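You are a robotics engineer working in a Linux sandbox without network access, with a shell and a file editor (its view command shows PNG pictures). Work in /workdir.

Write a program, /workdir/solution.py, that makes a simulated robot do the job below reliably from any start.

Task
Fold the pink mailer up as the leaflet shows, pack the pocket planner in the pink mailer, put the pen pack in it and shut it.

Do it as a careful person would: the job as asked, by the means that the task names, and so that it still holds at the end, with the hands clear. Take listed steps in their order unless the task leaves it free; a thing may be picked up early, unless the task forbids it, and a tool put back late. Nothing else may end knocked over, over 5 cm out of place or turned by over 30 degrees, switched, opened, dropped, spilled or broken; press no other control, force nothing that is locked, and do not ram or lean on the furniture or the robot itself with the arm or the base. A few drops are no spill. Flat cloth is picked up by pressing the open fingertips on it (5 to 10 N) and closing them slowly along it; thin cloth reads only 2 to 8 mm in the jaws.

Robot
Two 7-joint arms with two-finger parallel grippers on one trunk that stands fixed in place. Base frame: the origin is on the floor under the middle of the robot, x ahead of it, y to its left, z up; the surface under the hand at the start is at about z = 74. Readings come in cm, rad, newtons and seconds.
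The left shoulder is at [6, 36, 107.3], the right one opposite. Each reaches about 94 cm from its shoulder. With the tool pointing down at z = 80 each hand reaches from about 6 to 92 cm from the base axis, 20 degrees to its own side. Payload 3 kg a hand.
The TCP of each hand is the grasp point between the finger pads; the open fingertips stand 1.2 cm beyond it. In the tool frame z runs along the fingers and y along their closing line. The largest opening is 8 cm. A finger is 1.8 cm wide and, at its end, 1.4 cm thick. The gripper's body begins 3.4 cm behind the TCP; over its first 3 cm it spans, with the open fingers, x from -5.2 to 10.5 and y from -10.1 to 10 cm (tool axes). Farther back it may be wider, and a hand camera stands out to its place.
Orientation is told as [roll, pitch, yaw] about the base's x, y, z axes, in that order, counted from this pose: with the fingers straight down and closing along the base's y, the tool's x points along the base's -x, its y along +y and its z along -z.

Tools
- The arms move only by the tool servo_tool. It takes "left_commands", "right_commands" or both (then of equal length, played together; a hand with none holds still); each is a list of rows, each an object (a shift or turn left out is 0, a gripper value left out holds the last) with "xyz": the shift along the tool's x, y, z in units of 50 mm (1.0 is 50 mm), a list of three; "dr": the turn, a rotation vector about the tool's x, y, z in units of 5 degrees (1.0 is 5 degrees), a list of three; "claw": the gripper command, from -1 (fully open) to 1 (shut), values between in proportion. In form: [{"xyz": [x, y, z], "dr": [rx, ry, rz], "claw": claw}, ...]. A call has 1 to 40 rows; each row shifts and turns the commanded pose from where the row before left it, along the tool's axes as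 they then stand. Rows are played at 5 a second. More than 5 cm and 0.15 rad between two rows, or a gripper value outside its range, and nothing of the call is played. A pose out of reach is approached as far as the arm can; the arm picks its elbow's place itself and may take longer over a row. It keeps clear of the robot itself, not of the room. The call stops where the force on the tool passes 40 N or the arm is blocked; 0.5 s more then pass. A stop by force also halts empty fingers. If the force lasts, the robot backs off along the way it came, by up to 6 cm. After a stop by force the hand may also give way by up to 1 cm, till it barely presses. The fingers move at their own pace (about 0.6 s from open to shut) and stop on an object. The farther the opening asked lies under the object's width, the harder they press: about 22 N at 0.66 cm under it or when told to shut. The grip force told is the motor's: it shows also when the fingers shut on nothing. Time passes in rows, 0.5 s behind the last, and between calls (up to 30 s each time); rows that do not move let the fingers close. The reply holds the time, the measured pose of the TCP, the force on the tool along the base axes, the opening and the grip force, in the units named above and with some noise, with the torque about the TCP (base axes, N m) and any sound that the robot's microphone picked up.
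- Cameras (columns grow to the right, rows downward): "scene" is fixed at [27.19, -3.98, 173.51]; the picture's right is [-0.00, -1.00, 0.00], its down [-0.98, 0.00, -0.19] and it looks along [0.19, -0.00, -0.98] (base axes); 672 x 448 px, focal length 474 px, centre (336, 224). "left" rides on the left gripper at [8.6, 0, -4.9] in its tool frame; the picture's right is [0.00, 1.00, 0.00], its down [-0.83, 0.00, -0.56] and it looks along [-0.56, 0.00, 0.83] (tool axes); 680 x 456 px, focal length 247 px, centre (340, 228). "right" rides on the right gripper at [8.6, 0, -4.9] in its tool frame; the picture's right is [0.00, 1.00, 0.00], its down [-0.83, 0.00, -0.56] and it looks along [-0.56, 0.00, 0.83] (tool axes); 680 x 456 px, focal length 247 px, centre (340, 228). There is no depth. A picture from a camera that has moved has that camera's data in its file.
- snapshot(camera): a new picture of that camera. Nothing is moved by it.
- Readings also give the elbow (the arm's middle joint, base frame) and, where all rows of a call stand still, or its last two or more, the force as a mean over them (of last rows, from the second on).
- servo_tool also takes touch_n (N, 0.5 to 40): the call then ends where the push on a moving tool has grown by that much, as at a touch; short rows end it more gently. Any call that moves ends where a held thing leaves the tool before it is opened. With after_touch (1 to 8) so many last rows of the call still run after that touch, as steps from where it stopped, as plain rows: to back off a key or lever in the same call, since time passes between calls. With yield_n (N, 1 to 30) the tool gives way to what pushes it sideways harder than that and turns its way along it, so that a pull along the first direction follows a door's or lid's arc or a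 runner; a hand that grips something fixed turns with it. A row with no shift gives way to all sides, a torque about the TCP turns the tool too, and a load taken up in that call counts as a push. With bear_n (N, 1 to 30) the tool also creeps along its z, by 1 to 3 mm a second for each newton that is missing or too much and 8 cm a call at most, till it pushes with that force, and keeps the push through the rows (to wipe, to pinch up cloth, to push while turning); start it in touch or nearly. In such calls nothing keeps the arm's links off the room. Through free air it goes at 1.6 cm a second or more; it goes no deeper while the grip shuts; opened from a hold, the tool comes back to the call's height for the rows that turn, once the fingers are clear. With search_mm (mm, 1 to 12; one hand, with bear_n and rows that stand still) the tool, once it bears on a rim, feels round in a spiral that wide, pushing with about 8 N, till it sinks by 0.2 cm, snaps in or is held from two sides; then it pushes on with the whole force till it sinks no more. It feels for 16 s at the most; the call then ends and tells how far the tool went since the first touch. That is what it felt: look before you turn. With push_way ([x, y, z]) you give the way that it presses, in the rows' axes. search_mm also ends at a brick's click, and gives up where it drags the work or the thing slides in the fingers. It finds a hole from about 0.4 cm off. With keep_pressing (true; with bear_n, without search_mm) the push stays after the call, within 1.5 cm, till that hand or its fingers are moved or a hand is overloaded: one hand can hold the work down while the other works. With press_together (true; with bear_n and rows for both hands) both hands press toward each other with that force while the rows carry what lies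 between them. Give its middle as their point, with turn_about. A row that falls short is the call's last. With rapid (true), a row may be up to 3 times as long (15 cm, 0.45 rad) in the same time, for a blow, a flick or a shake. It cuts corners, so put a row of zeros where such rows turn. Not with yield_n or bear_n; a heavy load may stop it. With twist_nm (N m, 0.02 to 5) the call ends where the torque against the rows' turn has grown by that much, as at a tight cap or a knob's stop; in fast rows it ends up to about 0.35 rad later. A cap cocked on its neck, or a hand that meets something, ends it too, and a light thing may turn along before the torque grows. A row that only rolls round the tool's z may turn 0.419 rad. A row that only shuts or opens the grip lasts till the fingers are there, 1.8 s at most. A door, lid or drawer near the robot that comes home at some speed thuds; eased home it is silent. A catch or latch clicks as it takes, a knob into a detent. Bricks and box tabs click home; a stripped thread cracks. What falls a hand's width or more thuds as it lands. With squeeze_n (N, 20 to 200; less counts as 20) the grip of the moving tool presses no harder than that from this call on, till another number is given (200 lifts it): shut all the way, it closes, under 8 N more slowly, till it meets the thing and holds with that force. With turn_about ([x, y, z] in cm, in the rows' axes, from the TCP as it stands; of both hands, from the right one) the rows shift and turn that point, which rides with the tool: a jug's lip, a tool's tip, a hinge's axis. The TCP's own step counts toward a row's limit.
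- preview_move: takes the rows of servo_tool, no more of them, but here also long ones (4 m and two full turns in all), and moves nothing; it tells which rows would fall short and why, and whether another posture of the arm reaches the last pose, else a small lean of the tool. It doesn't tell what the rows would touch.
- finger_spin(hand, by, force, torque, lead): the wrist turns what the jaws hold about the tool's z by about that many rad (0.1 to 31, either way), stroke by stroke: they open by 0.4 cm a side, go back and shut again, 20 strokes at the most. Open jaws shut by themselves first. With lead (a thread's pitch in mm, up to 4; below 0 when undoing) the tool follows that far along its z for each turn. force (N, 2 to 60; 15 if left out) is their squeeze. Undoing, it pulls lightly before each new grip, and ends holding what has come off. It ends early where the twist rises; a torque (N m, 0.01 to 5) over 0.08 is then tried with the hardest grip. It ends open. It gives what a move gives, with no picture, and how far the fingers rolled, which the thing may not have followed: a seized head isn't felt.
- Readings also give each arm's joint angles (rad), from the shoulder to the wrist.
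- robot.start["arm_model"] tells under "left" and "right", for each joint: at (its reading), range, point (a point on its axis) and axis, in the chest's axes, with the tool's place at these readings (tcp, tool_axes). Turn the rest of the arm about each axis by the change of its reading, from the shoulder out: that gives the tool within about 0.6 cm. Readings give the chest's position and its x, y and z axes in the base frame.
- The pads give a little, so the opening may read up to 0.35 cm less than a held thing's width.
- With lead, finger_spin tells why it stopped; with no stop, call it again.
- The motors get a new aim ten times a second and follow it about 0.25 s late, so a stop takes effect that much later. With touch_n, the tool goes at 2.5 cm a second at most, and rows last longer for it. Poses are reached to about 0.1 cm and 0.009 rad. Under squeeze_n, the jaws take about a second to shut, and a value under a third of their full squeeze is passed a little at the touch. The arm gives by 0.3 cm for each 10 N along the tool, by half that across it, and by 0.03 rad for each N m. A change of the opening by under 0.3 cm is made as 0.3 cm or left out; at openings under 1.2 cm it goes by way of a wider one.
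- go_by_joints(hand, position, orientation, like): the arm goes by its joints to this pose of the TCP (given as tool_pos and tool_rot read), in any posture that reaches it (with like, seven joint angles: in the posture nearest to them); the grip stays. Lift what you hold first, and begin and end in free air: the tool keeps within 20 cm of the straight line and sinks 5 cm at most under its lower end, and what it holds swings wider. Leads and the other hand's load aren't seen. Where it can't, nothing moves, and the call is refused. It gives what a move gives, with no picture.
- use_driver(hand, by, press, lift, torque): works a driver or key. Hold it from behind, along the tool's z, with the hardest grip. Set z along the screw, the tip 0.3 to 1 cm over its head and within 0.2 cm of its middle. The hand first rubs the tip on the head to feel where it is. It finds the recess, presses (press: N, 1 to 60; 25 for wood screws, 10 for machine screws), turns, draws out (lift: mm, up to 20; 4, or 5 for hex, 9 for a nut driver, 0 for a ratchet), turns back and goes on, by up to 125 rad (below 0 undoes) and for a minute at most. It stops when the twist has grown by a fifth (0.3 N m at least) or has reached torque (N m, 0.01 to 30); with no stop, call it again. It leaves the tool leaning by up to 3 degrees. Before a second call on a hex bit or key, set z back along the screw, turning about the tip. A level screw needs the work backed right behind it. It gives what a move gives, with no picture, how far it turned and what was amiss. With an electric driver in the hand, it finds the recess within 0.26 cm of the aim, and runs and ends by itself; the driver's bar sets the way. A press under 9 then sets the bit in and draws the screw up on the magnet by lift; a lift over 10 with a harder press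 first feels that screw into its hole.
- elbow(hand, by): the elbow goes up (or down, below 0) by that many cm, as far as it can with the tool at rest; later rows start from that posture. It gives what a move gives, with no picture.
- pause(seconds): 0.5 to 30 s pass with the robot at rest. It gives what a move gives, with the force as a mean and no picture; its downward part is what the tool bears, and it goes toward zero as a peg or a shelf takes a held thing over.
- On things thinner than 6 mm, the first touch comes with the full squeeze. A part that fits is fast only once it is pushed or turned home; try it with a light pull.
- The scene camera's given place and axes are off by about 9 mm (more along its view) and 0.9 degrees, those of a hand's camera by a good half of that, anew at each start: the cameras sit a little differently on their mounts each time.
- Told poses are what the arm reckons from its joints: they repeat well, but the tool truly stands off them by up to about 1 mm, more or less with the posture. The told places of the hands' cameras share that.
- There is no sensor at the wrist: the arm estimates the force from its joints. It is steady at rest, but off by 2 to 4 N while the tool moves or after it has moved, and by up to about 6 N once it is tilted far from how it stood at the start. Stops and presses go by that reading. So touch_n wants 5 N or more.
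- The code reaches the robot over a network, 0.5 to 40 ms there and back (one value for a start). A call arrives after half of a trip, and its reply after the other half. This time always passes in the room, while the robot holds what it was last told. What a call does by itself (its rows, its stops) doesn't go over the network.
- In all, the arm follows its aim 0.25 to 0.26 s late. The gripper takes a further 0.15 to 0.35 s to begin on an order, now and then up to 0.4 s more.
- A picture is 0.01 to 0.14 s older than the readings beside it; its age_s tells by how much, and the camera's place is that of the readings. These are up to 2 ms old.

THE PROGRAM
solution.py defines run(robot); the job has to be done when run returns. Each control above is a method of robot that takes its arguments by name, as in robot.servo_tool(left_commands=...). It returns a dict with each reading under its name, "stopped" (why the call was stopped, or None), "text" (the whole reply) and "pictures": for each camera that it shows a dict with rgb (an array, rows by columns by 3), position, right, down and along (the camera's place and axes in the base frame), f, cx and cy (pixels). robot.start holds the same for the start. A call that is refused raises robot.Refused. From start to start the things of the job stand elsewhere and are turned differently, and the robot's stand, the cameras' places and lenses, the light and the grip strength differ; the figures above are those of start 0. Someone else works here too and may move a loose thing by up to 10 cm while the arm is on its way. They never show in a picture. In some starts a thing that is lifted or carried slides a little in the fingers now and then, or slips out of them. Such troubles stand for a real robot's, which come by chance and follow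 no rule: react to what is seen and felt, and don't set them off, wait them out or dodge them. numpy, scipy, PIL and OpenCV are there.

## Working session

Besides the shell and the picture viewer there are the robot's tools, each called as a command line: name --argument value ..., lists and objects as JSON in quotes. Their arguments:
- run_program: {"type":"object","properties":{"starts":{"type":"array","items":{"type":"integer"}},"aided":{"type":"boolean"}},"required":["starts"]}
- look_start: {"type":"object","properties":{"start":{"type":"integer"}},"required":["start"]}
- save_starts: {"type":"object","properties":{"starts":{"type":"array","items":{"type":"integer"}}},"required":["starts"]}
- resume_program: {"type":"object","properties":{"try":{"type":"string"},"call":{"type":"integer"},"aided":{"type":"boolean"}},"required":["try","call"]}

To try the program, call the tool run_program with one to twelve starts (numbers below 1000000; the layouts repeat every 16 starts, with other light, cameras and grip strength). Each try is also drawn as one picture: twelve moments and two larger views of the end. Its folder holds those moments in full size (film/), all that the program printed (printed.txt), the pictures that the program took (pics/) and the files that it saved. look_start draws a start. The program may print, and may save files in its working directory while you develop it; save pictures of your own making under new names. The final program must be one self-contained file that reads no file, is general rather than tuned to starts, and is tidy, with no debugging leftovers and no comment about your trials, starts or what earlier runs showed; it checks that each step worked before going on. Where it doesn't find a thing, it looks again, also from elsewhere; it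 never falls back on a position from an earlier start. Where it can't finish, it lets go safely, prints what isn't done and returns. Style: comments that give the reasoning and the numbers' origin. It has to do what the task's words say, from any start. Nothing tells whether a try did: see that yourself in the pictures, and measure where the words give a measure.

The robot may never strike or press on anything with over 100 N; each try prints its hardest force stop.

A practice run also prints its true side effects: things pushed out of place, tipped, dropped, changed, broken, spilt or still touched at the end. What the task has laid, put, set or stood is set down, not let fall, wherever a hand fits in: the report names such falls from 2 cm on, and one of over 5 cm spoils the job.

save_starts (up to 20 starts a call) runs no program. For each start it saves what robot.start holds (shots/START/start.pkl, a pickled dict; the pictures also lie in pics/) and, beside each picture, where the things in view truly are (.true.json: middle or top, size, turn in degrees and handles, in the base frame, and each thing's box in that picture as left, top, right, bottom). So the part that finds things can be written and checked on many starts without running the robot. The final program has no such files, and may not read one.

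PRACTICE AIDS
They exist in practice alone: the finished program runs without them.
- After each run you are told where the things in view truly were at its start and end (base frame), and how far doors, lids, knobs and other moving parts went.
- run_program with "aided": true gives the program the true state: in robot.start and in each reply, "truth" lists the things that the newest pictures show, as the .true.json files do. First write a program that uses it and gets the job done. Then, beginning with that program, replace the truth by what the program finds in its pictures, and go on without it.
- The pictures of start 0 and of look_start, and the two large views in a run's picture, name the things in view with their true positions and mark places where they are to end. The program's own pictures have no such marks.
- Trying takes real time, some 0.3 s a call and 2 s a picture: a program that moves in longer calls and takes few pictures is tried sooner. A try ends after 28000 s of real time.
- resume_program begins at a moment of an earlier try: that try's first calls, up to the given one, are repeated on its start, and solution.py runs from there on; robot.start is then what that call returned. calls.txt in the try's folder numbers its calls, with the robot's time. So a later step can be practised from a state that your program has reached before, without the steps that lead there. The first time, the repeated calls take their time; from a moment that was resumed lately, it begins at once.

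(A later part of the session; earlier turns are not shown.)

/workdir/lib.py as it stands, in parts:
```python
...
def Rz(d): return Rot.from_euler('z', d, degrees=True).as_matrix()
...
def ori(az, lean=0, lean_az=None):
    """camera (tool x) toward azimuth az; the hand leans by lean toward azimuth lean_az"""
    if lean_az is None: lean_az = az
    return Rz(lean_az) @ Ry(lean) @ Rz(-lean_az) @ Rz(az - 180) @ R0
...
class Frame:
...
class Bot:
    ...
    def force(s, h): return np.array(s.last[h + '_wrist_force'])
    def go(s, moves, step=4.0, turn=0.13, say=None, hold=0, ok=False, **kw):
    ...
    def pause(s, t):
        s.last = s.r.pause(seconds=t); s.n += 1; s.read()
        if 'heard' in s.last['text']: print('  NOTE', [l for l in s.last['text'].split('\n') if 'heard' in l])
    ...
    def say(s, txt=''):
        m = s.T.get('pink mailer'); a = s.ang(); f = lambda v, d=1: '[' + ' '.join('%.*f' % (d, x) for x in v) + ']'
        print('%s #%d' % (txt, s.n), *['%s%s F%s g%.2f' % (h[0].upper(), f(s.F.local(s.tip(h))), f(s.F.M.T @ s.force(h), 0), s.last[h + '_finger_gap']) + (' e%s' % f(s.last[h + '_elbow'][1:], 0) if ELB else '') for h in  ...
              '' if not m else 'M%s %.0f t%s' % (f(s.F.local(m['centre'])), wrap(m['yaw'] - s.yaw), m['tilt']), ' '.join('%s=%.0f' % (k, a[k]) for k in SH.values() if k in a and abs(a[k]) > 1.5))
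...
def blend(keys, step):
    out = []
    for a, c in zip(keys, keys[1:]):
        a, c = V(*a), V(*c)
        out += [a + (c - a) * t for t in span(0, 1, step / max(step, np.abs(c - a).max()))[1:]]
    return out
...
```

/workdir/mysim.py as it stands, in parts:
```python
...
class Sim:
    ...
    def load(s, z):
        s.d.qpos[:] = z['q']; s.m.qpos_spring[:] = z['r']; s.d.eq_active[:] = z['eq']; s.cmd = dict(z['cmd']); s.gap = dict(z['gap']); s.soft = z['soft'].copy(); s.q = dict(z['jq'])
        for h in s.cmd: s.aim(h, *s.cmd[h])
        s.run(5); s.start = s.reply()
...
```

resume_program --try "054_start1" --call 105 --aided true

```text
start 1: the program ran to its end; ended at 281 s after 2 calls; force stops 1, the hardest at 44 N; side effects: order box front is still touched; order box right side is still touched; order box right inner is still touched; order box right roll is still touched; picture: runs/056_start1/film.png
truly, at the start (base frame, cm): pink mailer middle [54.0, 7.7, 74.1], turned 6.0 degrees; pocket planner middle [54.4, -24.8, 75.2], turned -108.0 degrees; pink mailer inside top [54.0, 8.1, 74.3], turned 6.0 degrees; pen pack middle [63.6, -28.1, 75.2], turned -113.0 degrees; pink mailer back wall middle [53.1, 16.1, 74.1], turned to -0.0 degrees (shut 90.0, open 0.0); pink mailer lid middle [52.2, 24.2, 74.1], turned to -0.0 degrees (shut 90.0, open 0.0); pink mailer left back ear middle [42.3, 14.7, 74.1], turned to 0.0 degrees (shut 90.0, open 0.0); pink mailer right back ear middle [63.9, 17.1, 74.1], turned to 0.0 degrees (shut 90.0, open 0.0); pink mailer left lid wing middle [42.4, 23.2, 74.1], turned to 0.0 degrees (shut 90.0, open 0.0); pink mailer right lid wing middle [62.0, 25.3, 74.1], turned to 0.0 degrees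 (shut 90.0, open 0.0); pink mailer left outer wall middle [42.3, 6.4, 74.1], turned to -0.0 degrees (shut 90.0, open 0.0); pink mailer tuck flap middle [51.3, 32.0, 74.1], turned to -0.0 degrees (shut 90.0, open 0.0); pink mailer right outer wall middle [65.8, 9.1, 74.1], turned to -0.0 degrees (shut 90.0, open 0.0); pink mailer left wall top middle [39.0, 6.1, 74.1], turned to 0.0 degrees (shut 90.0, open 0.0); pink mailer front wall middle [54.9, -0.5, 74.1], turned to 0.0 degrees (shut 90.0, open 0.0); pink mailer right wall top middle [69.0, 9.4, 74.1], turned to 0.0 degrees (shut 90.0, open 0.0)
truly, at the end (base frame, cm): pink mailer middle [54.9, 15.1, 74.1], turned 97.0 degrees; pocket planner middle [54.4, -24.8, 75.2], turned -108.0 degrees; pink mailer inside top [54.5, 15.0, 74.3], turned 97.0 degrees; pink mailer right inner wall middle [54.1, 22.4, 77.8], turned to 108.5 degrees (shut 90.0, open 0.0); pink mailer right outer wall middle [53.9, 23.9, 77.1], turned to 89.2 degrees (shut 90.0, open 0.0); pink mailer right front ear middle [57.0, 23.8, 77.0], turned to 91.8 degrees (shut 90.0, open 0.0); pink mailer right back ear middle [50.3, 23.1, 77.4], turned to 89.3 degrees (shut 90.0, open 0.0); pink mailer left front ear middle [59.0, 7.1, 77.0], turned to 91.3 degrees (shut 90.0, open 0.0); pink mailer front wall middle [60.3, 15.7, 77.1], turned to 89.5 degrees (shut 90.0, open 0.0); pink mailer left outer wall middle [56.3, 3.4, 74.2], turned to 0.7 degrees (shut 90.0, open 0.0); pink mailer left back ear middle [52.2, 6.4, 77.4], turned to 93.7 degrees (shut 90.0, open 0.0); pink mailer back wall middle [48.9, 14.4, 77.0], turned to 77.4 degrees (shut 90.0, open 0.0); pink mailer right lid wing middle [46.0, 23.9, 85.1], turned to -1.3 degrees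 (shut 90.0, open 0.0); pink mailer left wall top middle [56.7, 0.1, 74.2], turned to 0.4 degrees (shut 90.0, open 0.0); pink mailer lid middle [47.2, 14.2, 85.0], turned to 0.4 degrees (shut 90.0, open 0.0); pink mailer left inner wall middle [57.1, -3.1, 74.3], turned to 0.2 degrees (shut 90.0, open 0.0)
truly, parts that move: pink mailer back wall turns from 90 (shut) to 0 (open) degrees: -0 at the start, -0 to 90.3 on the way, 77.4 at the end; pink mailer lid turns from 90 (shut) to 0 (open) degrees: -0 at the start, -1.4 to 11.8 on the way, 0.4 at the end; pink mailer left back ear turns from 90 (shut) to 0 (open) degrees: 0 at the start, 0 to 162.7 on the way, 93.7 at the end; pink mailer right back ear turns from 90 (shut) to 0 (open) degrees: 0 at the start, 0 to 154.8 on the way, 89.3 at the end; pink mailer left lid wing turns from 90 (shut) to 0 (open) degrees: 0 at the start, -17.2 to 0.6 on the way, -4.1 at the end; pink mailer right lid wing turns from 90 (shut) to 0 (open) degrees: 0 at the start, -1.5 to 0.3 on the way, -1.3 at the end; pink mailer left outer wall turns from 90 (shut) to 0 (open) degrees: -0 at the start, -0 to 10.9 on the way, 0.7 at the end; pink mailer tuck flap turns from 90 (shut) to 0 (open) degrees: -0 at the start, -0 to 8.8 on the way, 1.5 at the end
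 #0 L[7.9 -0.1 3.3] F[-3 -1 3] g3.65 R[-5.0 -5.4 3.3] F[3 1 -1] g0.27 M[0.0 0.1 0.2] 0 t1 F=89 B=77 lf=91 rf=93 lb=94 rb=89 rO=88 rT=59 rI=90
near #1 L[7.8 -0.1 2.4] F[-4 -1 7] g2.42 R[-4.9 -5.3 3.2] F[4 0 -3] g0.27 M[0.0 0.2 0.2] 0 t0 F=89 B=77 lf=91 rf=92 lb=94 rb=89 rO=89 rT=55 rI=105
  NOTE 2 STOP stopped in row 4 (left hand): the force on the tool passed its limit at 44 N (the readings are from 
press #2 L[7.8 -0.1 2.1] F[-1 -1 3] g2.46 R[-4.9 -5.4 3.2] F[0 -1 2] g0.27 M[0.1 0.1 0.1] 0 t0 F=90 B=77 lf=91 rf=92 lb=94 rb=89 rO=89 rT=52 rI=108
FAIL #2 L[7.8 -0.1 2.1] F[-1 -1 3] g2.46 R[-4.9 -5.4 3.2] F[0 -1 2] g0.27 M[0.1 0.1 0.1] 0 t0 F=90 B=77 lf=91 rf=92 lb=94 rb=89 rO=89 rT=52 rI=108
[[-0.759, 0.792, 0.913, 2.271, -1.134, 0.658, -2.007], [-0.215, 1.358, 1.073, 1.562, -1.031, 0.714, -0.641]]
```

```bash
cd /workdir; cat > e27.py <<'E'
def main(b):
    G = b.F = Frame((55, 15, 74), Rz(97)); b.yaw = 97; h = 'left'
    def at(z, g=None, x=8.48, tw=0, y=0): return G((x, y, z), ori(-90 + tw), g)
    b.go({h: [at(z, g, x) for x, z, g in blend([(7.9, 2.8, 3.6), (7.9, 2.3, 2.3)], .5)]}, say='near')
    b.go({h: [at(.9, None, 7.9)]}, step=.4, say='press')
    for i in range(2): b.pause(5); b.say('wait')
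    for i in range(2):
        b.go({h: [at(.8, None, 7.4), at(.8, None, 8.4)] * 3 + [at(.8, None, 7.9)]}, step=.35, say='rock', ok=True)
    for i in range(2):
        b.go({h: [at(.8, None, 7.9, 6), at(.8, None, 7.9, -6)] * 3 + [at(.8, None, 7.9)]}, turn=.07, say='twist', ok=True)
    b.go({h: [at(2.2, None, 7.9)]}, step=.4, say='unload')
    b.go({h: [at(2.2, 1.5, 8.25)]}, hold=2, say='1.5', ok=True)
    b.go({h: [at(2.2, 0, 8.48)]}, hold=3, say='pinch', ok=True)
    b.go({h: [at(2.2, 2.5)]}, hold=3, say='open', ok=True)
E
sed -i "s/\*\['%s%s F%s g%.2f'/*['%s%s F%s g%.2f'/" lib.py; cat lib.py st1.py st2.py st3.py e27.py > solution.py
```

```text
(no output)
```

resume_program --try "054_start1" --call 105 --aided true

```text
start 1: the program ran to its end; ended at 313 s after 12 calls; force stops 0; side effects: order box front is still touched; order box right inner is still touched; picture: runs/057_start1/film.png
truly, at the start (base frame, cm): pink mailer middle [54.0, 7.7, 74.1], turned 6.0 degrees; pocket planner middle [54.4, -24.8, 75.2], turned -108.0 degrees; pink mailer inside top [54.0, 8.1, 74.3], turned 6.0 degrees; pen pack middle [63.6, -28.1, 75.2], turned -113.0 degrees; pink mailer back wall middle [53.1, 16.1, 74.1], turned to -0.0 degrees (shut 90.0, open 0.0); pink mailer lid middle [52.2, 24.2, 74.1], turned to -0.0 degrees (shut 90.0, open 0.0); pink mailer left back ear middle [42.3, 14.7, 74.1], turned to 0.0 degrees (shut 90.0, open 0.0); pink mailer right back ear middle [63.9, 17.1, 74.1], turned to 0.0 degrees (shut 90.0, open 0.0); pink mailer left lid wing middle [42.4, 23.2, 74.1], turned to 0.0 degrees (shut 90.0, open 0.0); pink mailer right lid wing middle [62.0, 25.3, 74.1], turned to 0.0 degrees (shut 90.0, open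 0.0); pink mailer left outer wall middle [42.3, 6.4, 74.1], turned to -0.0 degrees (shut 90.0, open 0.0); pink mailer tuck flap middle [51.3, 32.0, 74.1], turned to -0.0 degrees (shut 90.0, open 0.0); pink mailer right outer wall middle [65.8, 9.1, 74.1], turned to -0.0 degrees (shut 90.0, open 0.0); pink mailer left wall top middle [39.0, 6.1, 74.1], turned to 0.0 degrees (shut 90.0, open 0.0); pink mailer front wall middle [54.9, -0.5, 74.1], turned to 0.0 degrees (shut 90.0, open 0.0); pink mailer right wall top middle [69.0, 9.4, 74.1], turned to 0.0 degrees (shut 90.0, open 0.0)
truly, at the end (base frame, cm): pink mailer middle [54.9, 14.9, 74.2], turned 97.0 degrees; pocket planner middle [54.4, -24.8, 75.2], turned -108.0 degrees; pink mailer inside top [54.5, 14.9, 74.4], turned 97.0 degrees; pink mailer right outer wall middle [53.8, 23.7, 77.2], turned to 89.3 degrees (shut 90.0, open 0.0); pink mailer right inner wall middle [53.9, 22.7, 77.5], turned to 101.9 degrees (shut 90.0, open 0.0); pink mailer right wall top middle [53.7, 23.4, 80.3], turned to 69.0 degrees (shut 90.0, open 0.0); pink mailer right front ear middle [56.9, 23.8, 77.2], turned to 89.4 degrees (shut 90.0, open 0.0); pink mailer left front ear middle [58.9, 6.9, 77.2], turned to 91.3 degrees (shut 90.0, open 0.0); pink mailer front wall middle [60.3, 15.6, 77.2], turned to 88.4 degrees (shut 90.0, open 0.0); pink mailer left outer wall middle [56.3, 3.2, 74.3], turned to 0.6 degrees (shut 90.0, open 0.0); pink mailer left back ear middle [52.4, 6.2, 77.3], turned to 93.7 degrees (shut 90.0, open 0.0); pink mailer back wall middle [49.1, 14.2, 77.1], turned to 81.9 degrees (shut 90.0, open 0.0); pink mailer right lid wing middle [46.6, 23.8, 85.2], turned to -1.2 degrees (shut 90.0, open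 0.0); pink mailer lid middle [47.8, 14.1, 85.2], turned to 0.4 degrees (shut 90.0, open 0.0); order tray middle [58.9, -26.4, 74.5], turned -110.0 degrees
truly, parts that move: pink mailer back wall turns from 90 (shut) to 0 (open) degrees: -0 at the start, -0 to 83.2 on the way, 81.9 at the end; pink mailer lid turns from 90 (shut) to 0 (open) degrees: -0 at the start, -0 to 0.6 on the way, 0.4 at the end; pink mailer left back ear turns from 90 (shut) to 0 (open) degrees: 0 at the start, 0 to 93.7 on the way, 93.7 at the end; pink mailer right back ear turns from 90 (shut) to 0 (open) degrees: 0 at the start, 0 to 89.5 on the way, 89.3 at the end; pink mailer left lid wing turns from 90 (shut) to 0 (open) degrees: 0 at the start, 0 to 0 on the way, 0 at the end; pink mailer right lid wing turns from 90 (shut) to 0 (open) degrees: 0 at the start, -1.3 to 0 on the way, -1.2 at the end; pink mailer left outer wall turns from 90 (shut) to 0 (open) degrees: -0 at the start, -0 to 0.7 on the way, 0.6 at the end; pink mailer tuck flap turns from 90 (shut) to 0 (open) degrees: -0 at the start, -0 to -0 on the way, -0 at the end
near #1 L[7.8 -0.1 2.5] F[-4 0 5] g2.42 R[-4.9 -5.3 3.2] F[4 0 -3] g0.27 M[0.0 0.2 0.2] 0 t0 F=89 B=77 lf=91 rf=92 lb=94 rb=89 rO=89 rT=54 rI=105
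press #2 L[7.8 -0.1 2.0] F[1 8 35] g2.48 R[-4.9 -5.3 3.2] F[4 -0 -5] g0.27 M[0.0 0.2 0.2] 0 t0 F=90 B=77 lf=91 rf=92 lb=94 rb=89 rO=89 rT=53 rI=107
wait #3 L[7.8 -0.1 1.9] F[-1 3 29] g2.46 R[-4.9 -5.3 3.3] F[3 1 -3] g0.27 M[0.0 0.1 0.2] 0 t0 F=90 B=79 lf=91 rf=92 lb=94 rb=89 rO=89 rT=61 rI=101
wait #4 L[7.8 -0.1 1.9] F[-1 2 28] g2.48 R[-5.0 -5.3 3.3] F[3 1 -2] g0.27 M[0.0 0.1 0.2] 0 t1 F=90 B=80 lf=91 rf=92 lb=94 rb=89 rO=89 rT=67 rI=95
rock #5 L[7.8 -0.1 1.8] F[-1 3 31] g2.44 R[-4.9 -5.3 3.4] F[4 1 -1] g0.27 M[0.0 0.1 0.3] 0 t1 F=89 B=81 lf=91 rf=91 lb=94 rb=89 rO=89 rT=72 rI=91
rock #6 L[7.8 -0.1 1.8] F[-2 -0 27] g2.42 R[-4.9 -5.3 3.4] F[4 1 -0] g0.27 M[-0.1 0.1 0.3] 0 t1 F=89 B=82 lf=91 rf=90 lb=94 rb=89 rO=89 rT=77 rI=87
  NOTE 7 STOP stopped in row 8 (left hand): the held thing left the tool; the commanded pose is now the measured o
twist #7 L[7.9 -0.2 1.8] F[-0 -1 3] g2.25 R[-5.0 -5.4 3.3] F[1 -0 -1] g0.27 M[-0.1 0.1 0.2] 0 t0 F=89 B=82 lf=91 rf=89 lb=94 rb=89 rO=89 rT=78 rI=89
twist #8 L[7.8 -0.2 1.7] F[1 -2 26] g2.23 R[-5.0 -5.3 3.3] F[0 -1 -3] g0.27 M[-0.1 0.1 0.2] 0 t1 F=90 B=83 lf=91 rf=89 lb=94 rb=89 rO=89 rT=86 rI=79
unload #9 L[7.9 0.0 2.0] F[-1 -1 -2] g2.25 R[-4.9 -5.3 3.4] F[2 0 0] g0.27 M[0.0 0.1 0.2] 0 t1 F=88 B=83 lf=91 rf=89 lb=94 rb=89 rO=89 rT=78 rI=87
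1.5 #10 L[8.2 -0.0 2.1] F[-1 -1 0] g1.51 R[-4.9 -5.3 3.3] F[3 0 -1] g0.27 M[0.0 0.2 0.2] 0 t1 F=89 B=82 lf=91 rf=89 lb=94 rb=89 rO=89 rT=74 rI=99
pinch #11 L[8.5 0.0 2.1] F[-2 0 1] g0.90 R[-4.9 -5.3 3.3] F[3 0 -0] g0.27 M[0.0 0.2 0.2] 0 t0 F=89 B=82 lf=91 rf=90 lb=94 rb=90 rO=90 rT=69 rI=111
open #12 L[8.5 0.1 2.1] F[-1 1 -1] g2.52 R[-5.0 -5.4 3.4] F[0 -1 1] g0.27 M[-0.1 0.1 0.2] 0 t1 F=88 B=82 lf=91 rf=89 lb=94 rb=89 rO=89 rT=69 rI=102
```

```bash
cd /workdir; cat > e27.py <<'E'
def main(b):
    G = b.F = Frame((55, 15, 74), Rz(97)); b.yaw = 97; h = 'left'
    def at(z, g=None, x=8.48, tw=0, y=0): return G((x, y, z), ori(-90 + tw), g)
    b.go({h: [at(2.2, 1.35, 8.35)]}, hold=3, say='1.35', ok=True)
    b.go({h: [at(1.45, None, 8.35)]}, step=.3, say='lean', ok=True)
    for tw in (3, 6, 9, 12, 15):
        b.go({h: [at(1.45, None, 8.35 + tw * .01, tw)]}, turn=.012, say='tw%d' % tw, ok=True)
    b.go({h: [at(1.45, None, 8.48, 4)]}, turn=.03, say='untw', ok=True)
    b.go({h: [at(.6, None, 8.48, 4)]}, step=.3, hold=5, say='press', ok=True)
    b.go({h: [at(2.2)]}, say='unload', ok=True)
    b.go({h: [at(2.2, 2.5)]}, hold=3, say='open', ok=True)
E
cat lib.py st1.py st2.py st3.py e27.py > solution.py
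```

```text
(no output)
```

resume_program --try "057_start1" --call 114 --aided true

```text
start 1: the program ran to its end; ended at 326 s after 11 calls; force stops 0; side effects: order box front is still touched; picture: runs/058_start1/film.png
truly, at the start (base frame, cm): pink mailer middle [54.0, 7.7, 74.1], turned 6.0 degrees; pocket planner middle [54.4, -24.8, 75.2], turned -108.0 degrees; pink mailer inside top [54.0, 8.1, 74.3], turned 6.0 degrees; pen pack middle [63.6, -28.1, 75.2], turned -113.0 degrees; pink mailer back wall middle [53.1, 16.1, 74.1], turned to -0.0 degrees (shut 90.0, open 0.0); pink mailer lid middle [52.2, 24.2, 74.1], turned to -0.0 degrees (shut 90.0, open 0.0); pink mailer left back ear middle [42.3, 14.7, 74.1], turned to 0.0 degrees (shut 90.0, open 0.0); pink mailer right back ear middle [63.9, 17.1, 74.1], turned to 0.0 degrees (shut 90.0, open 0.0); pink mailer left lid wing middle [42.4, 23.2, 74.1], turned to 0.0 degrees (shut 90.0, open 0.0); pink mailer right lid wing middle [62.0, 25.3, 74.1], turned to 0.0 degrees (shut 90.0, open 0.0); pink mailer left outer wall middle [42.3, 6.4, 74.1], turned to -0.0 degrees (shut 90.0, open 0.0); pink mailer tuck flap middle [51.3, 32.0, 74.1], turned to -0.0 degrees (shut 90.0, open 0.0); pink mailer right outer wall middle [65.8, 9.1, 74.1], turned to -0.0 degrees (shut 90.0, open 0.0); pink mailer left wall top middle [39.0, 6.1, 74.1], turned to 0.0 degrees (shut 90.0, open 0.0); pink mailer front wall middle [54.9, -0.5, 74.1], turned to 0.0 degrees (shut 90.0, open 0.0); pink mailer right wall top middle [69.0, 9.4, 74.1], turned to 0.0 degrees (shut 90.0, open 0.0)
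truly, at the end (base frame, cm): pink mailer middle [54.8, 15.1, 74.2], turned 97.0 degrees; pocket planner middle [54.4, -24.8, 75.2], turned -108.0 degrees; pink mailer inside top [54.4, 15.0, 74.3], turned 97.0 degrees; pink mailer right inner wall middle [53.8, 23.1, 77.4], turned to 108.3 degrees (shut 90.0, open 0.0); pink mailer right outer wall middle [53.7, 23.9, 77.2], turned to 89.8 degrees (shut 90.0, open 0.0); pink mailer right wall top middle [53.7, 23.5, 80.2], turned to 69.7 degrees (shut 90.0, open 0.0); pink mailer right front ear middle [56.8, 23.9, 77.1], turned to 89.5 degrees (shut 90.0, open 0.0); pink mailer left front ear middle [58.8, 7.1, 77.1], turned to 91.3 degrees (shut 90.0, open 0.0); pink mailer front wall middle [60.2, 15.7, 77.2], turned to 88.7 degrees (shut 90.0, open 0.0); pink mailer left outer wall middle [56.2, 3.4, 74.2], turned to 0.6 degrees (shut 90.0, open 0.0); pink mailer left back ear middle [52.3, 6.4, 77.3], turned to 93.7 degrees (shut 90.0, open 0.0); pink mailer back wall middle [49.0, 14.4, 77.1], turned to 82.0 degrees (shut 90.0, open 0.0); pink mailer right lid wing middle [46.6, 24.0, 85.2], turned to -1.2 degrees (shut 90.0, open 0.0); pink mailer lid middle [47.8, 14.3, 85.2], turned to 0.4 degrees (shut 90.0, open 0.0); order tray middle [58.9, -26.4, 74.5], turned -110.0 degrees
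truly, parts that move: pink mailer back wall turns from 90 (shut) to 0 (open) degrees: -0 at the start, -0 to 83.2 on the way, 82 at the end; pink mailer lid turns from 90 (shut) to 0 (open) degrees: -0 at the start, -0 to 0.6 on the way, 0.4 at the end; pink mailer left back ear turns from 90 (shut) to 0 (open) degrees: 0 at the start, 0 to 93.7 on the way, 93.7 at the end; pink mailer right back ear turns from 90 (shut) to 0 (open) degrees: 0 at the start, 0 to 89.8 on the way, 89.6 at the end; pink mailer left lid wing turns from 90 (shut) to 0 (open) degrees: 0 at the start, 0 to 0 on the way, 0 at the end; pink mailer right lid wing turns from 90 (shut) to 0 (open) degrees: 0 at the start, -1.3 to 0 on the way, -1.2 at the end; pink mailer left outer wall turns from 90 (shut) to 0 (open) degrees: -0 at the start, -0 to 0.7 on the way, 0.6 at the end; pink mailer tuck flap turns from 90 (shut) to 0 (open) degrees: -0 at the start, -0 to -0 on the way, -0 at the end
1.35 #1 L[8.3 0.0 2.3] F[-3 -0 -2] g1.43 R[-4.8 -5.3 3.4] F[4 -0 0] g0.27 M[0.1 0.2 0.2] 0 t1 F=88 B=82 lf=91 rf=89 lb=94 rb=89 rO=89 rT=72 rI=101
lean #2 L[8.3 -0.1 1.8] F[-0 0 7] g1.45 R[-4.9 -5.3 3.2] F[3 -1 -1] g0.27 M[0.1 0.2 0.2] 0 t0 F=89 B=82 lf=91 rf=89 lb=94 rb=89 rO=89 rT=72 rI=102
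tw3 #3 L[8.3 -0.0 1.8] F[-2 0 8] g1.47 R[-4.9 -5.3 3.2] F[3 -1 -1] g0.27 M[0.1 0.2 0.2] 0 t0 F=89 B=82 lf=91 rf=89 lb=94 rb=89 rO=89 rT=72 rI=102
tw6 #4 L[8.3 -0.0 1.9] F[-3 0 7] g1.53 R[-4.9 -5.3 3.2] F[3 -2 -2] g0.27 M[0.1 0.2 0.2] 0 t0 F=89 B=82 lf=91 rf=90 lb=94 rb=90 rO=90 rT=71 rI=103
tw9 #5 L[8.4 -0.0 1.9] F[-4 -0 7] g1.55 R[-4.8 -5.3 3.2] F[3 -2 -1] g0.27 M[0.1 0.2 0.2] 0 t0 F=89 B=82 lf=91 rf=90 lb=94 rb=90 rO=90 rT=70 rI=104
tw12 #6 L[8.4 0.0 1.9] F[-5 -0 6] g1.53 R[-4.8 -5.3 3.3] F[4 -1 -1] g0.27 M[0.1 0.2 0.2] 0 t0 F=89 B=82 lf=91 rf=90 lb=94 rb=90 rO=90 rT=70 rI=107
tw15 #7 L[8.5 0.0 1.9] F[-5 -1 7] g1.53 R[-4.8 -5.3 3.3] F[4 -1 -1] g0.27 M[0.1 0.2 0.2] 0 t0 F=89 B=82 lf=91 rf=90 lb=94 rb=90 rO=90 rT=70 rI=108
  NOTE 8 STOP stopped in row 7 (left hand): the held thing left the tool; the commanded pose is now the measured o
untw #8 L[8.5 -0.1 1.9] F[-2 -1 -0] g1.28 R[-4.8 -5.2 3.2] F[1 -1 -0] g0.27 M[0.1 0.2 0.2] 0 t0 F=89 B=82 lf=91 rf=90 lb=94 rb=90 rO=90 rT=70 rI=109
press #9 L[8.4 -0.1 1.8] F[3 3 30] g1.30 R[-4.9 -5.2 3.2] F[-1 -2 -2] g0.27 M[0.1 0.2 0.2] 0 t0 F=89 B=82 lf=91 rf=90 lb=94 rb=90 rO=90 rT=70 rI=108
unload #10 L[8.5 -0.0 2.1] F[1 -0 0] g1.26 R[-4.8 -5.3 3.3] F[-0 -1 0] g0.27 M[0.1 0.2 0.2] 0 t1 F=89 B=82 lf=91 rf=90 lb=94 rb=90 rO=90 rT=70 rI=108
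open #11 L[8.5 0.0 2.2] F[-0 -0 1] g2.46 R[-4.8 -5.3 3.3] F[-1 -1 1] g0.27 M[0.1 0.2 0.2] 0 t1 F=89 B=82 lf=91 rf=90 lb=94 rb=90 rO=90 rT=70 rI=108
```

```bash
cd /workdir; cat > e27.py <<'E'
def main(b):
    G = b.F = Frame((55, 15, 74), Rz(97)); b.yaw = 97; h = 'left'
    def at(z, g=None, x=8.48, tw=0, y=0): return G((x, y, z), ori(-90 + tw), g)
    b.go({h: [at(2.2, 1.35, 8.35)]}, hold=3, say='1.35', ok=True)
    b.go({h: [at(1.3, None, 8.35)]}, step=.3, say='lean', ok=True)
    for x in (8.6, 8.85, 9.1, 9.35):
        b.go({h: [at(1.3, None, x)]}, step=.06, say='x%.1f' % x, ok=True)
    b.go({h: [at(.6, None, 9.2), at(.6, None, 8.5)]}, step=.2, hold=5, say='press', ok=True)
    b.go({h: [at(.6, None, 8.9), at(.6, None, 8.2)] * 2 + [at(.6)]}, step=.3, hold=5, say='rock', ok=True)
    b.go({h: [at(2.2)]}, say='unload', ok=True)
    b.go({h: [at(2.2, 2.5)]}, hold=3, say='open', ok=True)
E
cat lib.py st1.py st2.py st3.py e27.py > solution.py
```

```text
(no output)
```

resume_program --try "057_start1" --call 114 --aided true

```text
start 1: the program ran to its end; ended at 327 s after 10 calls; force stops 0; side effects: order box front is still touched; order box right inner is still touched; picture: runs/059_start1/film.png
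truly, at the start (base frame, cm): pink mailer middle [54.0, 7.7, 74.1], turned 6.0 degrees; pocket planner middle [54.4, -24.8, 75.2], turned -108.0 degrees; pink mailer inside top [54.0, 8.1, 74.3], turned 6.0 degrees; pen pack middle [63.6, -28.1, 75.2], turned -113.0 degrees; pink mailer back wall middle [53.1, 16.1, 74.1], turned to -0.0 degrees (shut 90.0, open 0.0); pink mailer lid middle [52.2, 24.2, 74.1], turned to -0.0 degrees (shut 90.0, open 0.0); pink mailer left back ear middle [42.3, 14.7, 74.1], turned to 0.0 degrees (shut 90.0, open 0.0); pink mailer right back ear middle [63.9, 17.1, 74.1], turned to 0.0 degrees (shut 90.0, open 0.0); pink mailer left lid wing middle [42.4, 23.2, 74.1], turned to 0.0 degrees (shut 90.0, open 0.0); pink mailer right lid wing middle [62.0, 25.3, 74.1], turned to 0.0 degrees (shut 90.0, open 0.0); pink mailer left outer wall middle [42.3, 6.4, 74.1], turned to -0.0 degrees (shut 90.0, open 0.0); pink mailer tuck flap middle [51.3, 32.0, 74.1], turned to -0.0 degrees (shut 90.0, open 0.0); pink mailer right outer wall middle [65.8, 9.1, 74.1], turned to -0.0 degrees (shut 90.0, open 0.0); pink mailer left wall top middle [39.0, 6.1, 74.1], turned to 0.0 degrees (shut 90.0, open 0.0); pink mailer front wall middle [54.9, -0.5, 74.1], turned to 0.0 degrees (shut 90.0, open 0.0); pink mailer right wall top middle [69.0, 9.4, 74.1], turned to 0.0 degrees (shut 90.0, open 0.0)
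truly, at the end (base frame, cm): pink mailer middle [54.9, 15.0, 74.3], turned 97.0 degrees; pocket planner middle [54.4, -24.8, 75.2], turned -108.0 degrees; pink mailer right outer wall middle [53.8, 23.8, 77.3], turned to 89.1 degrees (shut 90.0, open 0.0); pink mailer right inner wall middle [53.9, 22.6, 77.6], turned to 99.4 degrees (shut 90.0, open 0.0); pink mailer right front ear middle [56.9, 23.8, 77.2], turned to 89.4 degrees (shut 90.0, open 0.0); pink mailer right wall top middle [53.8, 23.5, 80.4], turned to 70.2 degrees (shut 90.0, open 0.0); pink mailer right back ear middle [50.4, 23.0, 77.4], turned to 89.3 degrees (shut 90.0, open 0.0); pink mailer left front ear middle [58.9, 7.0, 77.1], turned to 91.3 degrees (shut 90.0, open 0.0); pink mailer front wall middle [60.3, 15.6, 77.2], turned to 88.8 degrees (shut 90.0, open 0.0); pink mailer left outer wall middle [56.3, 3.3, 74.2], turned to 0.9 degrees (shut 90.0, open 0.0); pink mailer left back ear middle [52.4, 6.3, 77.3], turned to 93.7 degrees (shut 90.0, open 0.0); pink mailer back wall middle [49.1, 14.3, 77.2], turned to 81.8 degrees (shut 90.0, open 0.0); pink mailer right lid wing middle [46.7, 23.8, 85.4], turned to -1.2 degrees (shut 90.0, open 0.0); pink mailer lid middle [47.9, 14.1, 85.2], turned to 0.4 degrees (shut 90.0, open 0.0); order tray middle [58.9, -26.4, 74.5], turned -110.0 degrees
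truly, parts that move: pink mailer back wall turns from 90 (shut) to 0 (open) degrees: -0 at the start, -0 to 83.2 on the way, 81.8 at the end; pink mailer lid turns from 90 (shut) to 0 (open) degrees: -0 at the start, -0 to 0.4 on the way, 0.4 at the end; pink mailer left back ear turns from 90 (shut) to 0 (open) degrees: 0 at the start, 0 to 93.7 on the way, 93.7 at the end; pink mailer right back ear turns from 90 (shut) to 0 (open) degrees: 0 at the start, 0 to 89.3 on the way, 89.3 at the end; pink mailer left lid wing turns from 90 (shut) to 0 (open) degrees: 0 at the start, 0 to 0 on the way, 0 at the end; pink mailer right lid wing turns from 90 (shut) to 0 (open) degrees: 0 at the start, -1.2 to 0 on the way, -1.2 at the end; pink mailer left outer wall turns from 90 (shut) to 0 (open) degrees: -0 at the start, -0 to 0.9 on the way, 0.9 at the end; pink mailer tuck flap turns from 90 (shut) to 0 (open) degrees: -0 at the start, -0 to -0 on the way, -0 at the end
1.35 #1 L[8.3 0.0 2.3] F[-3 -0 -2] g1.43 R[-4.8 -5.3 3.4] F[4 -0 0] g0.27 M[0.1 0.2 0.2] 0 t1 F=88 B=82 lf=91 rf=89 lb=94 rO=89 rT=72 rI=101
lean #2 L[8.3 -0.1 1.8] F[-0 1 10] g1.43 R[-4.9 -5.3 3.2] F[3 -1 -2] g0.27 M[0.0 0.2 0.2] 0 t0 F=89 B=82 lf=91 rf=89 lb=94 rO=89 rT=71 rI=103
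x8.6 #3 L[8.3 -0.1 1.8] F[-5 0 10] g1.43 R[-4.9 -5.3 3.3] F[3 -1 -1] g0.27 M[0.0 0.2 0.2] 0 t0 F=89 B=82 lf=91 rf=89 lb=94 rO=89 rT=71 rI=103
x8.8 #4 L[8.4 -0.1 1.8] F[-9 -1 9] g1.45 R[-4.8 -5.2 3.3] F[6 -0 -1] g0.27 M[0.2 0.3 0.2] -1 t0 F=89 B=82 lf=91 rf=89 lb=94 rO=89 rT=71 rI=103
x9.1 #5 L[8.6 -0.1 1.8] F[-11 0 9] g1.47 R[-4.7 -5.2 3.3] F[8 0 -1] g0.27 M[0.3 0.3 0.2] -1 t0 F=89 B=82 lf=91 rf=89 lb=94 rO=89 rT=71 rI=103
x9.3 #6 L[8.8 -0.1 1.9] F[-14 -2 9] g1.49 R[-4.5 -5.1 3.3] F[11 1 -1] g0.29 M[0.4 0.2 0.2] -1 t0 F=89 B=82 lf=91 rf=89 lb=94 rO=89 rT=71 rI=103
press #7 L[8.5 -0.2 1.8] F[4 4 30] g1.41 R[-4.7 -5.2 3.2] F[7 1 -3] g0.29 M[0.3 0.3 0.1] -1 t0 F=89 B=82 lf=91 rf=90 lb=94 rO=90 rT=71 rI=103
rock #8 L[8.4 -0.2 1.8] F[2 1 30] g1.41 R[-4.8 -5.2 3.2] F[4 0 -3] g0.27 M[0.2 0.2 0.2] -1 t0 F=89 B=82 lf=91 rf=90 lb=94 rO=90 rT=71 rI=103
unload #9 L[8.4 -0.0 2.2] F[-4 -2 -2] g1.43 R[-4.8 -5.3 3.3] F[3 1 0] g0.27 M[0.2 0.2 0.3] 0 t1 F=89 B=82 lf=91 rf=89 lb=94 rO=90 rT=71 rI=103
open #10 L[8.4 0.0 2.2] F[-2 -0 -1] g2.52 R[-5.0 -5.4 3.3] F[-0 0 0] g0.27 M[0.0 0.1 0.3] 0 t1 F=89 B=82 lf=91 rf=89 lb=94 rO=89 rT=70 rI=99
```

```bash
cd /workdir; cat > e27.py <<'E'
def main(b):
    G = b.F = Frame((55, 15, 74), Rz(97)); b.yaw = 97; h = 'left'
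    def at(z, g=None, x=8.48, tw=0, y=0): return G((x, y, z), ori(-90 + tw), g)
    b.go({h: [at(2.2, None, 8.7)]}, step=.2, say='8.7', ok=True)
    for x in (9, 9.25, 9.5, 9.75, 10):
        b.go({h: [at(2.2, None, x)]}, step=.06, say='x%.1f' % x, ok=True)
        if (G.M.T @ b.force(h))[0] < -9: break
    b.go({h: [at(.6, None, x)]}, step=.2, hold=5, say='press', ok=True)
    b.go({h: [at(.6, None, x - .8), at(.6, None, x)] * 2 + [at(.6, None, x - .6)]}, step=.3, hold=5, say='rock', ok=True)
    b.go({h: [at(2.2, None, 8.5)]}, say='unload', ok=True)
E
cat lib.py st1.py st2.py st3.py e27.py > solution.py
```

```text
(no output)
```

resume_program --try "057_start1" --call 114 --aided true

```text
start 1: the program ran to its end; ended at 326 s after 9 calls; force stops 0; side effects: order box front is still touched; picture: runs/060_start1/film.png
truly, at the start (base frame, cm): pink mailer middle [54.0, 7.7, 74.1], turned 6.0 degrees; pocket planner middle [54.4, -24.8, 75.2], turned -108.0 degrees; pink mailer inside top [54.0, 8.1, 74.3], turned 6.0 degrees; pen pack middle [63.6, -28.1, 75.2], turned -113.0 degrees; pink mailer back wall middle [53.1, 16.1, 74.1], turned to -0.0 degrees (shut 90.0, open 0.0); pink mailer lid middle [52.2, 24.2, 74.1], turned to -0.0 degrees (shut 90.0, open 0.0); pink mailer left back ear middle [42.3, 14.7, 74.1], turned to 0.0 degrees (shut 90.0, open 0.0); pink mailer right back ear middle [63.9, 17.1, 74.1], turned to 0.0 degrees (shut 90.0, open 0.0); pink mailer left lid wing middle [42.4, 23.2, 74.1], turned to 0.0 degrees (shut 90.0, open 0.0); pink mailer right lid wing middle [62.0, 25.3, 74.1], turned to 0.0 degrees (shut 90.0, open 0.0); pink mailer left outer wall middle [42.3, 6.4, 74.1], turned to -0.0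 degrees (shut 90.0, open 0.0); pink mailer tuck flap middle [51.3, 32.0, 74.1], turned to -0.0 degrees (shut 90.0, open 0.0); pink mailer right outer wall middle [65.8, 9.1, 74.1], turned to -0.0 degrees (shut 90.0, open 0.0); pink mailer left wall top middle [39.0, 6.1, 74.1], turned to 0.0 degrees (shut 90.0, open 0.0); pink mailer front wall middle [54.9, -0.5, 74.1], turned to 0.0 degrees (shut 90.0, open 0.0); pink mailer right wall top middle [69.0, 9.4, 74.1], turned to 0.0 degrees (shut 90.0, open 0.0)
truly, at the end (base frame, cm): pink mailer middle [54.9, 15.0, 74.2], turned 97.0 degrees; pocket planner middle [54.4, -24.8, 75.2], turned -108.0 degrees; pink mailer right outer wall middle [53.8, 23.7, 77.2], turned to 89.5 degrees (shut 90.0, open 0.0); pink mailer right inner wall middle [53.9, 23.0, 77.2], turned to 89.9 degrees (shut 90.0, open 0.0); pink mailer right wall top middle [53.9, 23.4, 80.1], turned to 89.4 degrees (shut 90.0, open 0.0); pink mailer right front ear middle [56.9, 23.8, 77.1], turned to 89.5 degrees (shut 90.0, open 0.0); pink mailer left front ear middle [59.0, 6.9, 77.1], turned to 91.3 degrees (shut 90.0, open 0.0); pink mailer front wall middle [60.3, 15.6, 77.2], turned to 89.4 degrees (shut 90.0, open 0.0); pink mailer left back ear middle [52.8, 6.3, 77.1], turned to 93.7 degrees (shut 90.0, open 0.0); pink mailer left outer wall middle [56.4, 3.2, 74.3], turned to 0.6 degrees (shut 90.0, open 0.0); pink mailer right lid wing middle [47.9, 24.0, 85.3], turned to -1.2 degrees (shut 90.0, open 0.0); pink mailer back wall middle [49.4, 14.3, 77.1], turned to 87.9 degrees (shut 90.0, open 0.0); pink mailer lid middle [49.1, 14.3, 85.3], turned to 0.4 degrees (shut 90.0, open 0.0); order tray middle [58.9, -26.4, 74.5], turned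 -110.0 degrees
truly, parts that move: pink mailer back wall turns from 90 (shut) to 0 (open) degrees: -0 at the start, -0 to 87.9 on the way, 87.9 at the end; pink mailer lid turns from 90 (shut) to 0 (open) degrees: -0 at the start, -0 to 0.4 on the way, 0.4 at the end; pink mailer left back ear turns from 90 (shut) to 0 (open) degrees: 0 at the start, 0 to 93.7 on the way, 93.7 at the end; pink mailer right back ear turns from 90 (shut) to 0 (open) degrees: 0 at the start, 0 to 0 on the way, 0 at the end; pink mailer left lid wing turns from 90 (shut) to 0 (open) degrees: 0 at the start, 0 to 0 on the way, 0 at the end; pink mailer right lid wing turns from 90 (shut) to 0 (open) degrees: 0 at the start, -1.2 to 0 on the way, -1.2 at the end; pink mailer left outer wall turns from 90 (shut) to 0 (open) degrees: -0 at the start, -0 to 0.7 on the way, 0.6 at the end; pink mailer tuck flap turns from 90 (shut) to 0 (open) degrees: -0 at the start, -0 to -0 on the way, -0 at the end
8.7 #1 L[8.7 -0.0 2.3] F[-5 0 -2] g2.31 R[-4.8 -5.3 3.4] F[5 1 0] g0.27 M[0.1 0.2 0.2] 0 t1 F=88 B=82 lf=91 rf=89 lb=94 rO=89 rT=74 rI=97
x9.0 #2 L[8.9 -0.0 2.3] F[-6 -0 -2] g2.33 R[-4.8 -5.3 3.4] F[6 1 1] g0.27 M[0.2 0.2 0.2] -1 t1 F=88 B=82 lf=91 rf=89 lb=94 rO=89 rT=72 rI=101
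x9.2 #3 L[9.1 0.0 2.3] F[-7 -1 -0] g2.33 R[-4.7 -5.2 3.4] F[6 1 0] g0.27 M[0.3 0.2 0.2] -1 t1 F=88 B=82 lf=91 rf=89 lb=94 rO=90 rT=70 rI=104
x9.5 #4 L[9.3 -0.0 2.3] F[-7 -1 -0] g2.35 R[-4.6 -5.2 3.4] F[7 2 0] g0.27 M[0.3 0.2 0.2] -1 t1 F=88 B=82 lf=91 rf=90 lb=94 rO=90 rT=70 rI=107
x9.8 #5 L[9.5 -0.0 2.3] F[-8 -1 -1] g2.35 R[-4.6 -5.2 3.4] F[8 1 1] g0.27 M[0.4 0.1 0.2] -1 t1 F=88 B=82 lf=91 rf=90 lb=94 rO=90 rT=69 rI=111
x10.0 #6 L[9.7 -0.0 2.3] F[-12 -2 -2] g2.42 R[-4.5 -5.2 3.4] F[10 1 1] g0.27 M[0.5 0.2 0.3] -1 t1 F=88 B=82 lf=91 rf=90 lb=94 rO=90 rT=70 rI=111
  NOTE 7 heard: click, click
press #7 L[9.6 -0.1 1.7] F[-10 1 25] g2.35 R[-4.6 -5.1 3.2] F[10 1 -2] g0.29 M[0.4 0.2 0.2] -1 t0 F=89 B=83 lf=91 rf=90 lb=94 rO=90 rT=83 rI=98
rock #8 L[9.3 -0.2 1.6] F[-3 1 25] g2.27 R[-4.8 -5.2 3.2] F[6 1 -3] g0.29 M[0.3 0.2 0.2] -1 t0 F=89 B=88 lf=91 rf=90 lb=94 rO=90 rT=91 rI=90
unload #9 L[8.6 0.0 2.2] F[-2 -1 -1] g2.23 R[-5.0 -5.4 3.3] F[0 -1 -2] g0.27 M[0.0 0.1 0.2] 0 t1 F=89 B=88 lf=91 rf=90 lb=94 rO=90 rT=89 rI=90
```

```bash
cd /workdir; python3 - <<'E'
import cv2, pickle, numpy as np
ims=[]
for i in range(16):
    s=pickle.load(open(f'shots/{i}/start.pkl','rb')); im=cv2.resize(s['pictures']['scene']['rgb'][:,:,::-1],(420,280),interpolation=cv2.INTER_AREA); cv2.putText(im,str(i),(5,20),0,.7,(0,0,255),2); ims.append(im)
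cv2.imwrite('v/a.png',np.vstack([np.hstack(ims[i:i+4]) for i in range(0,16,4)]))
E
```

```text
(no output)
```

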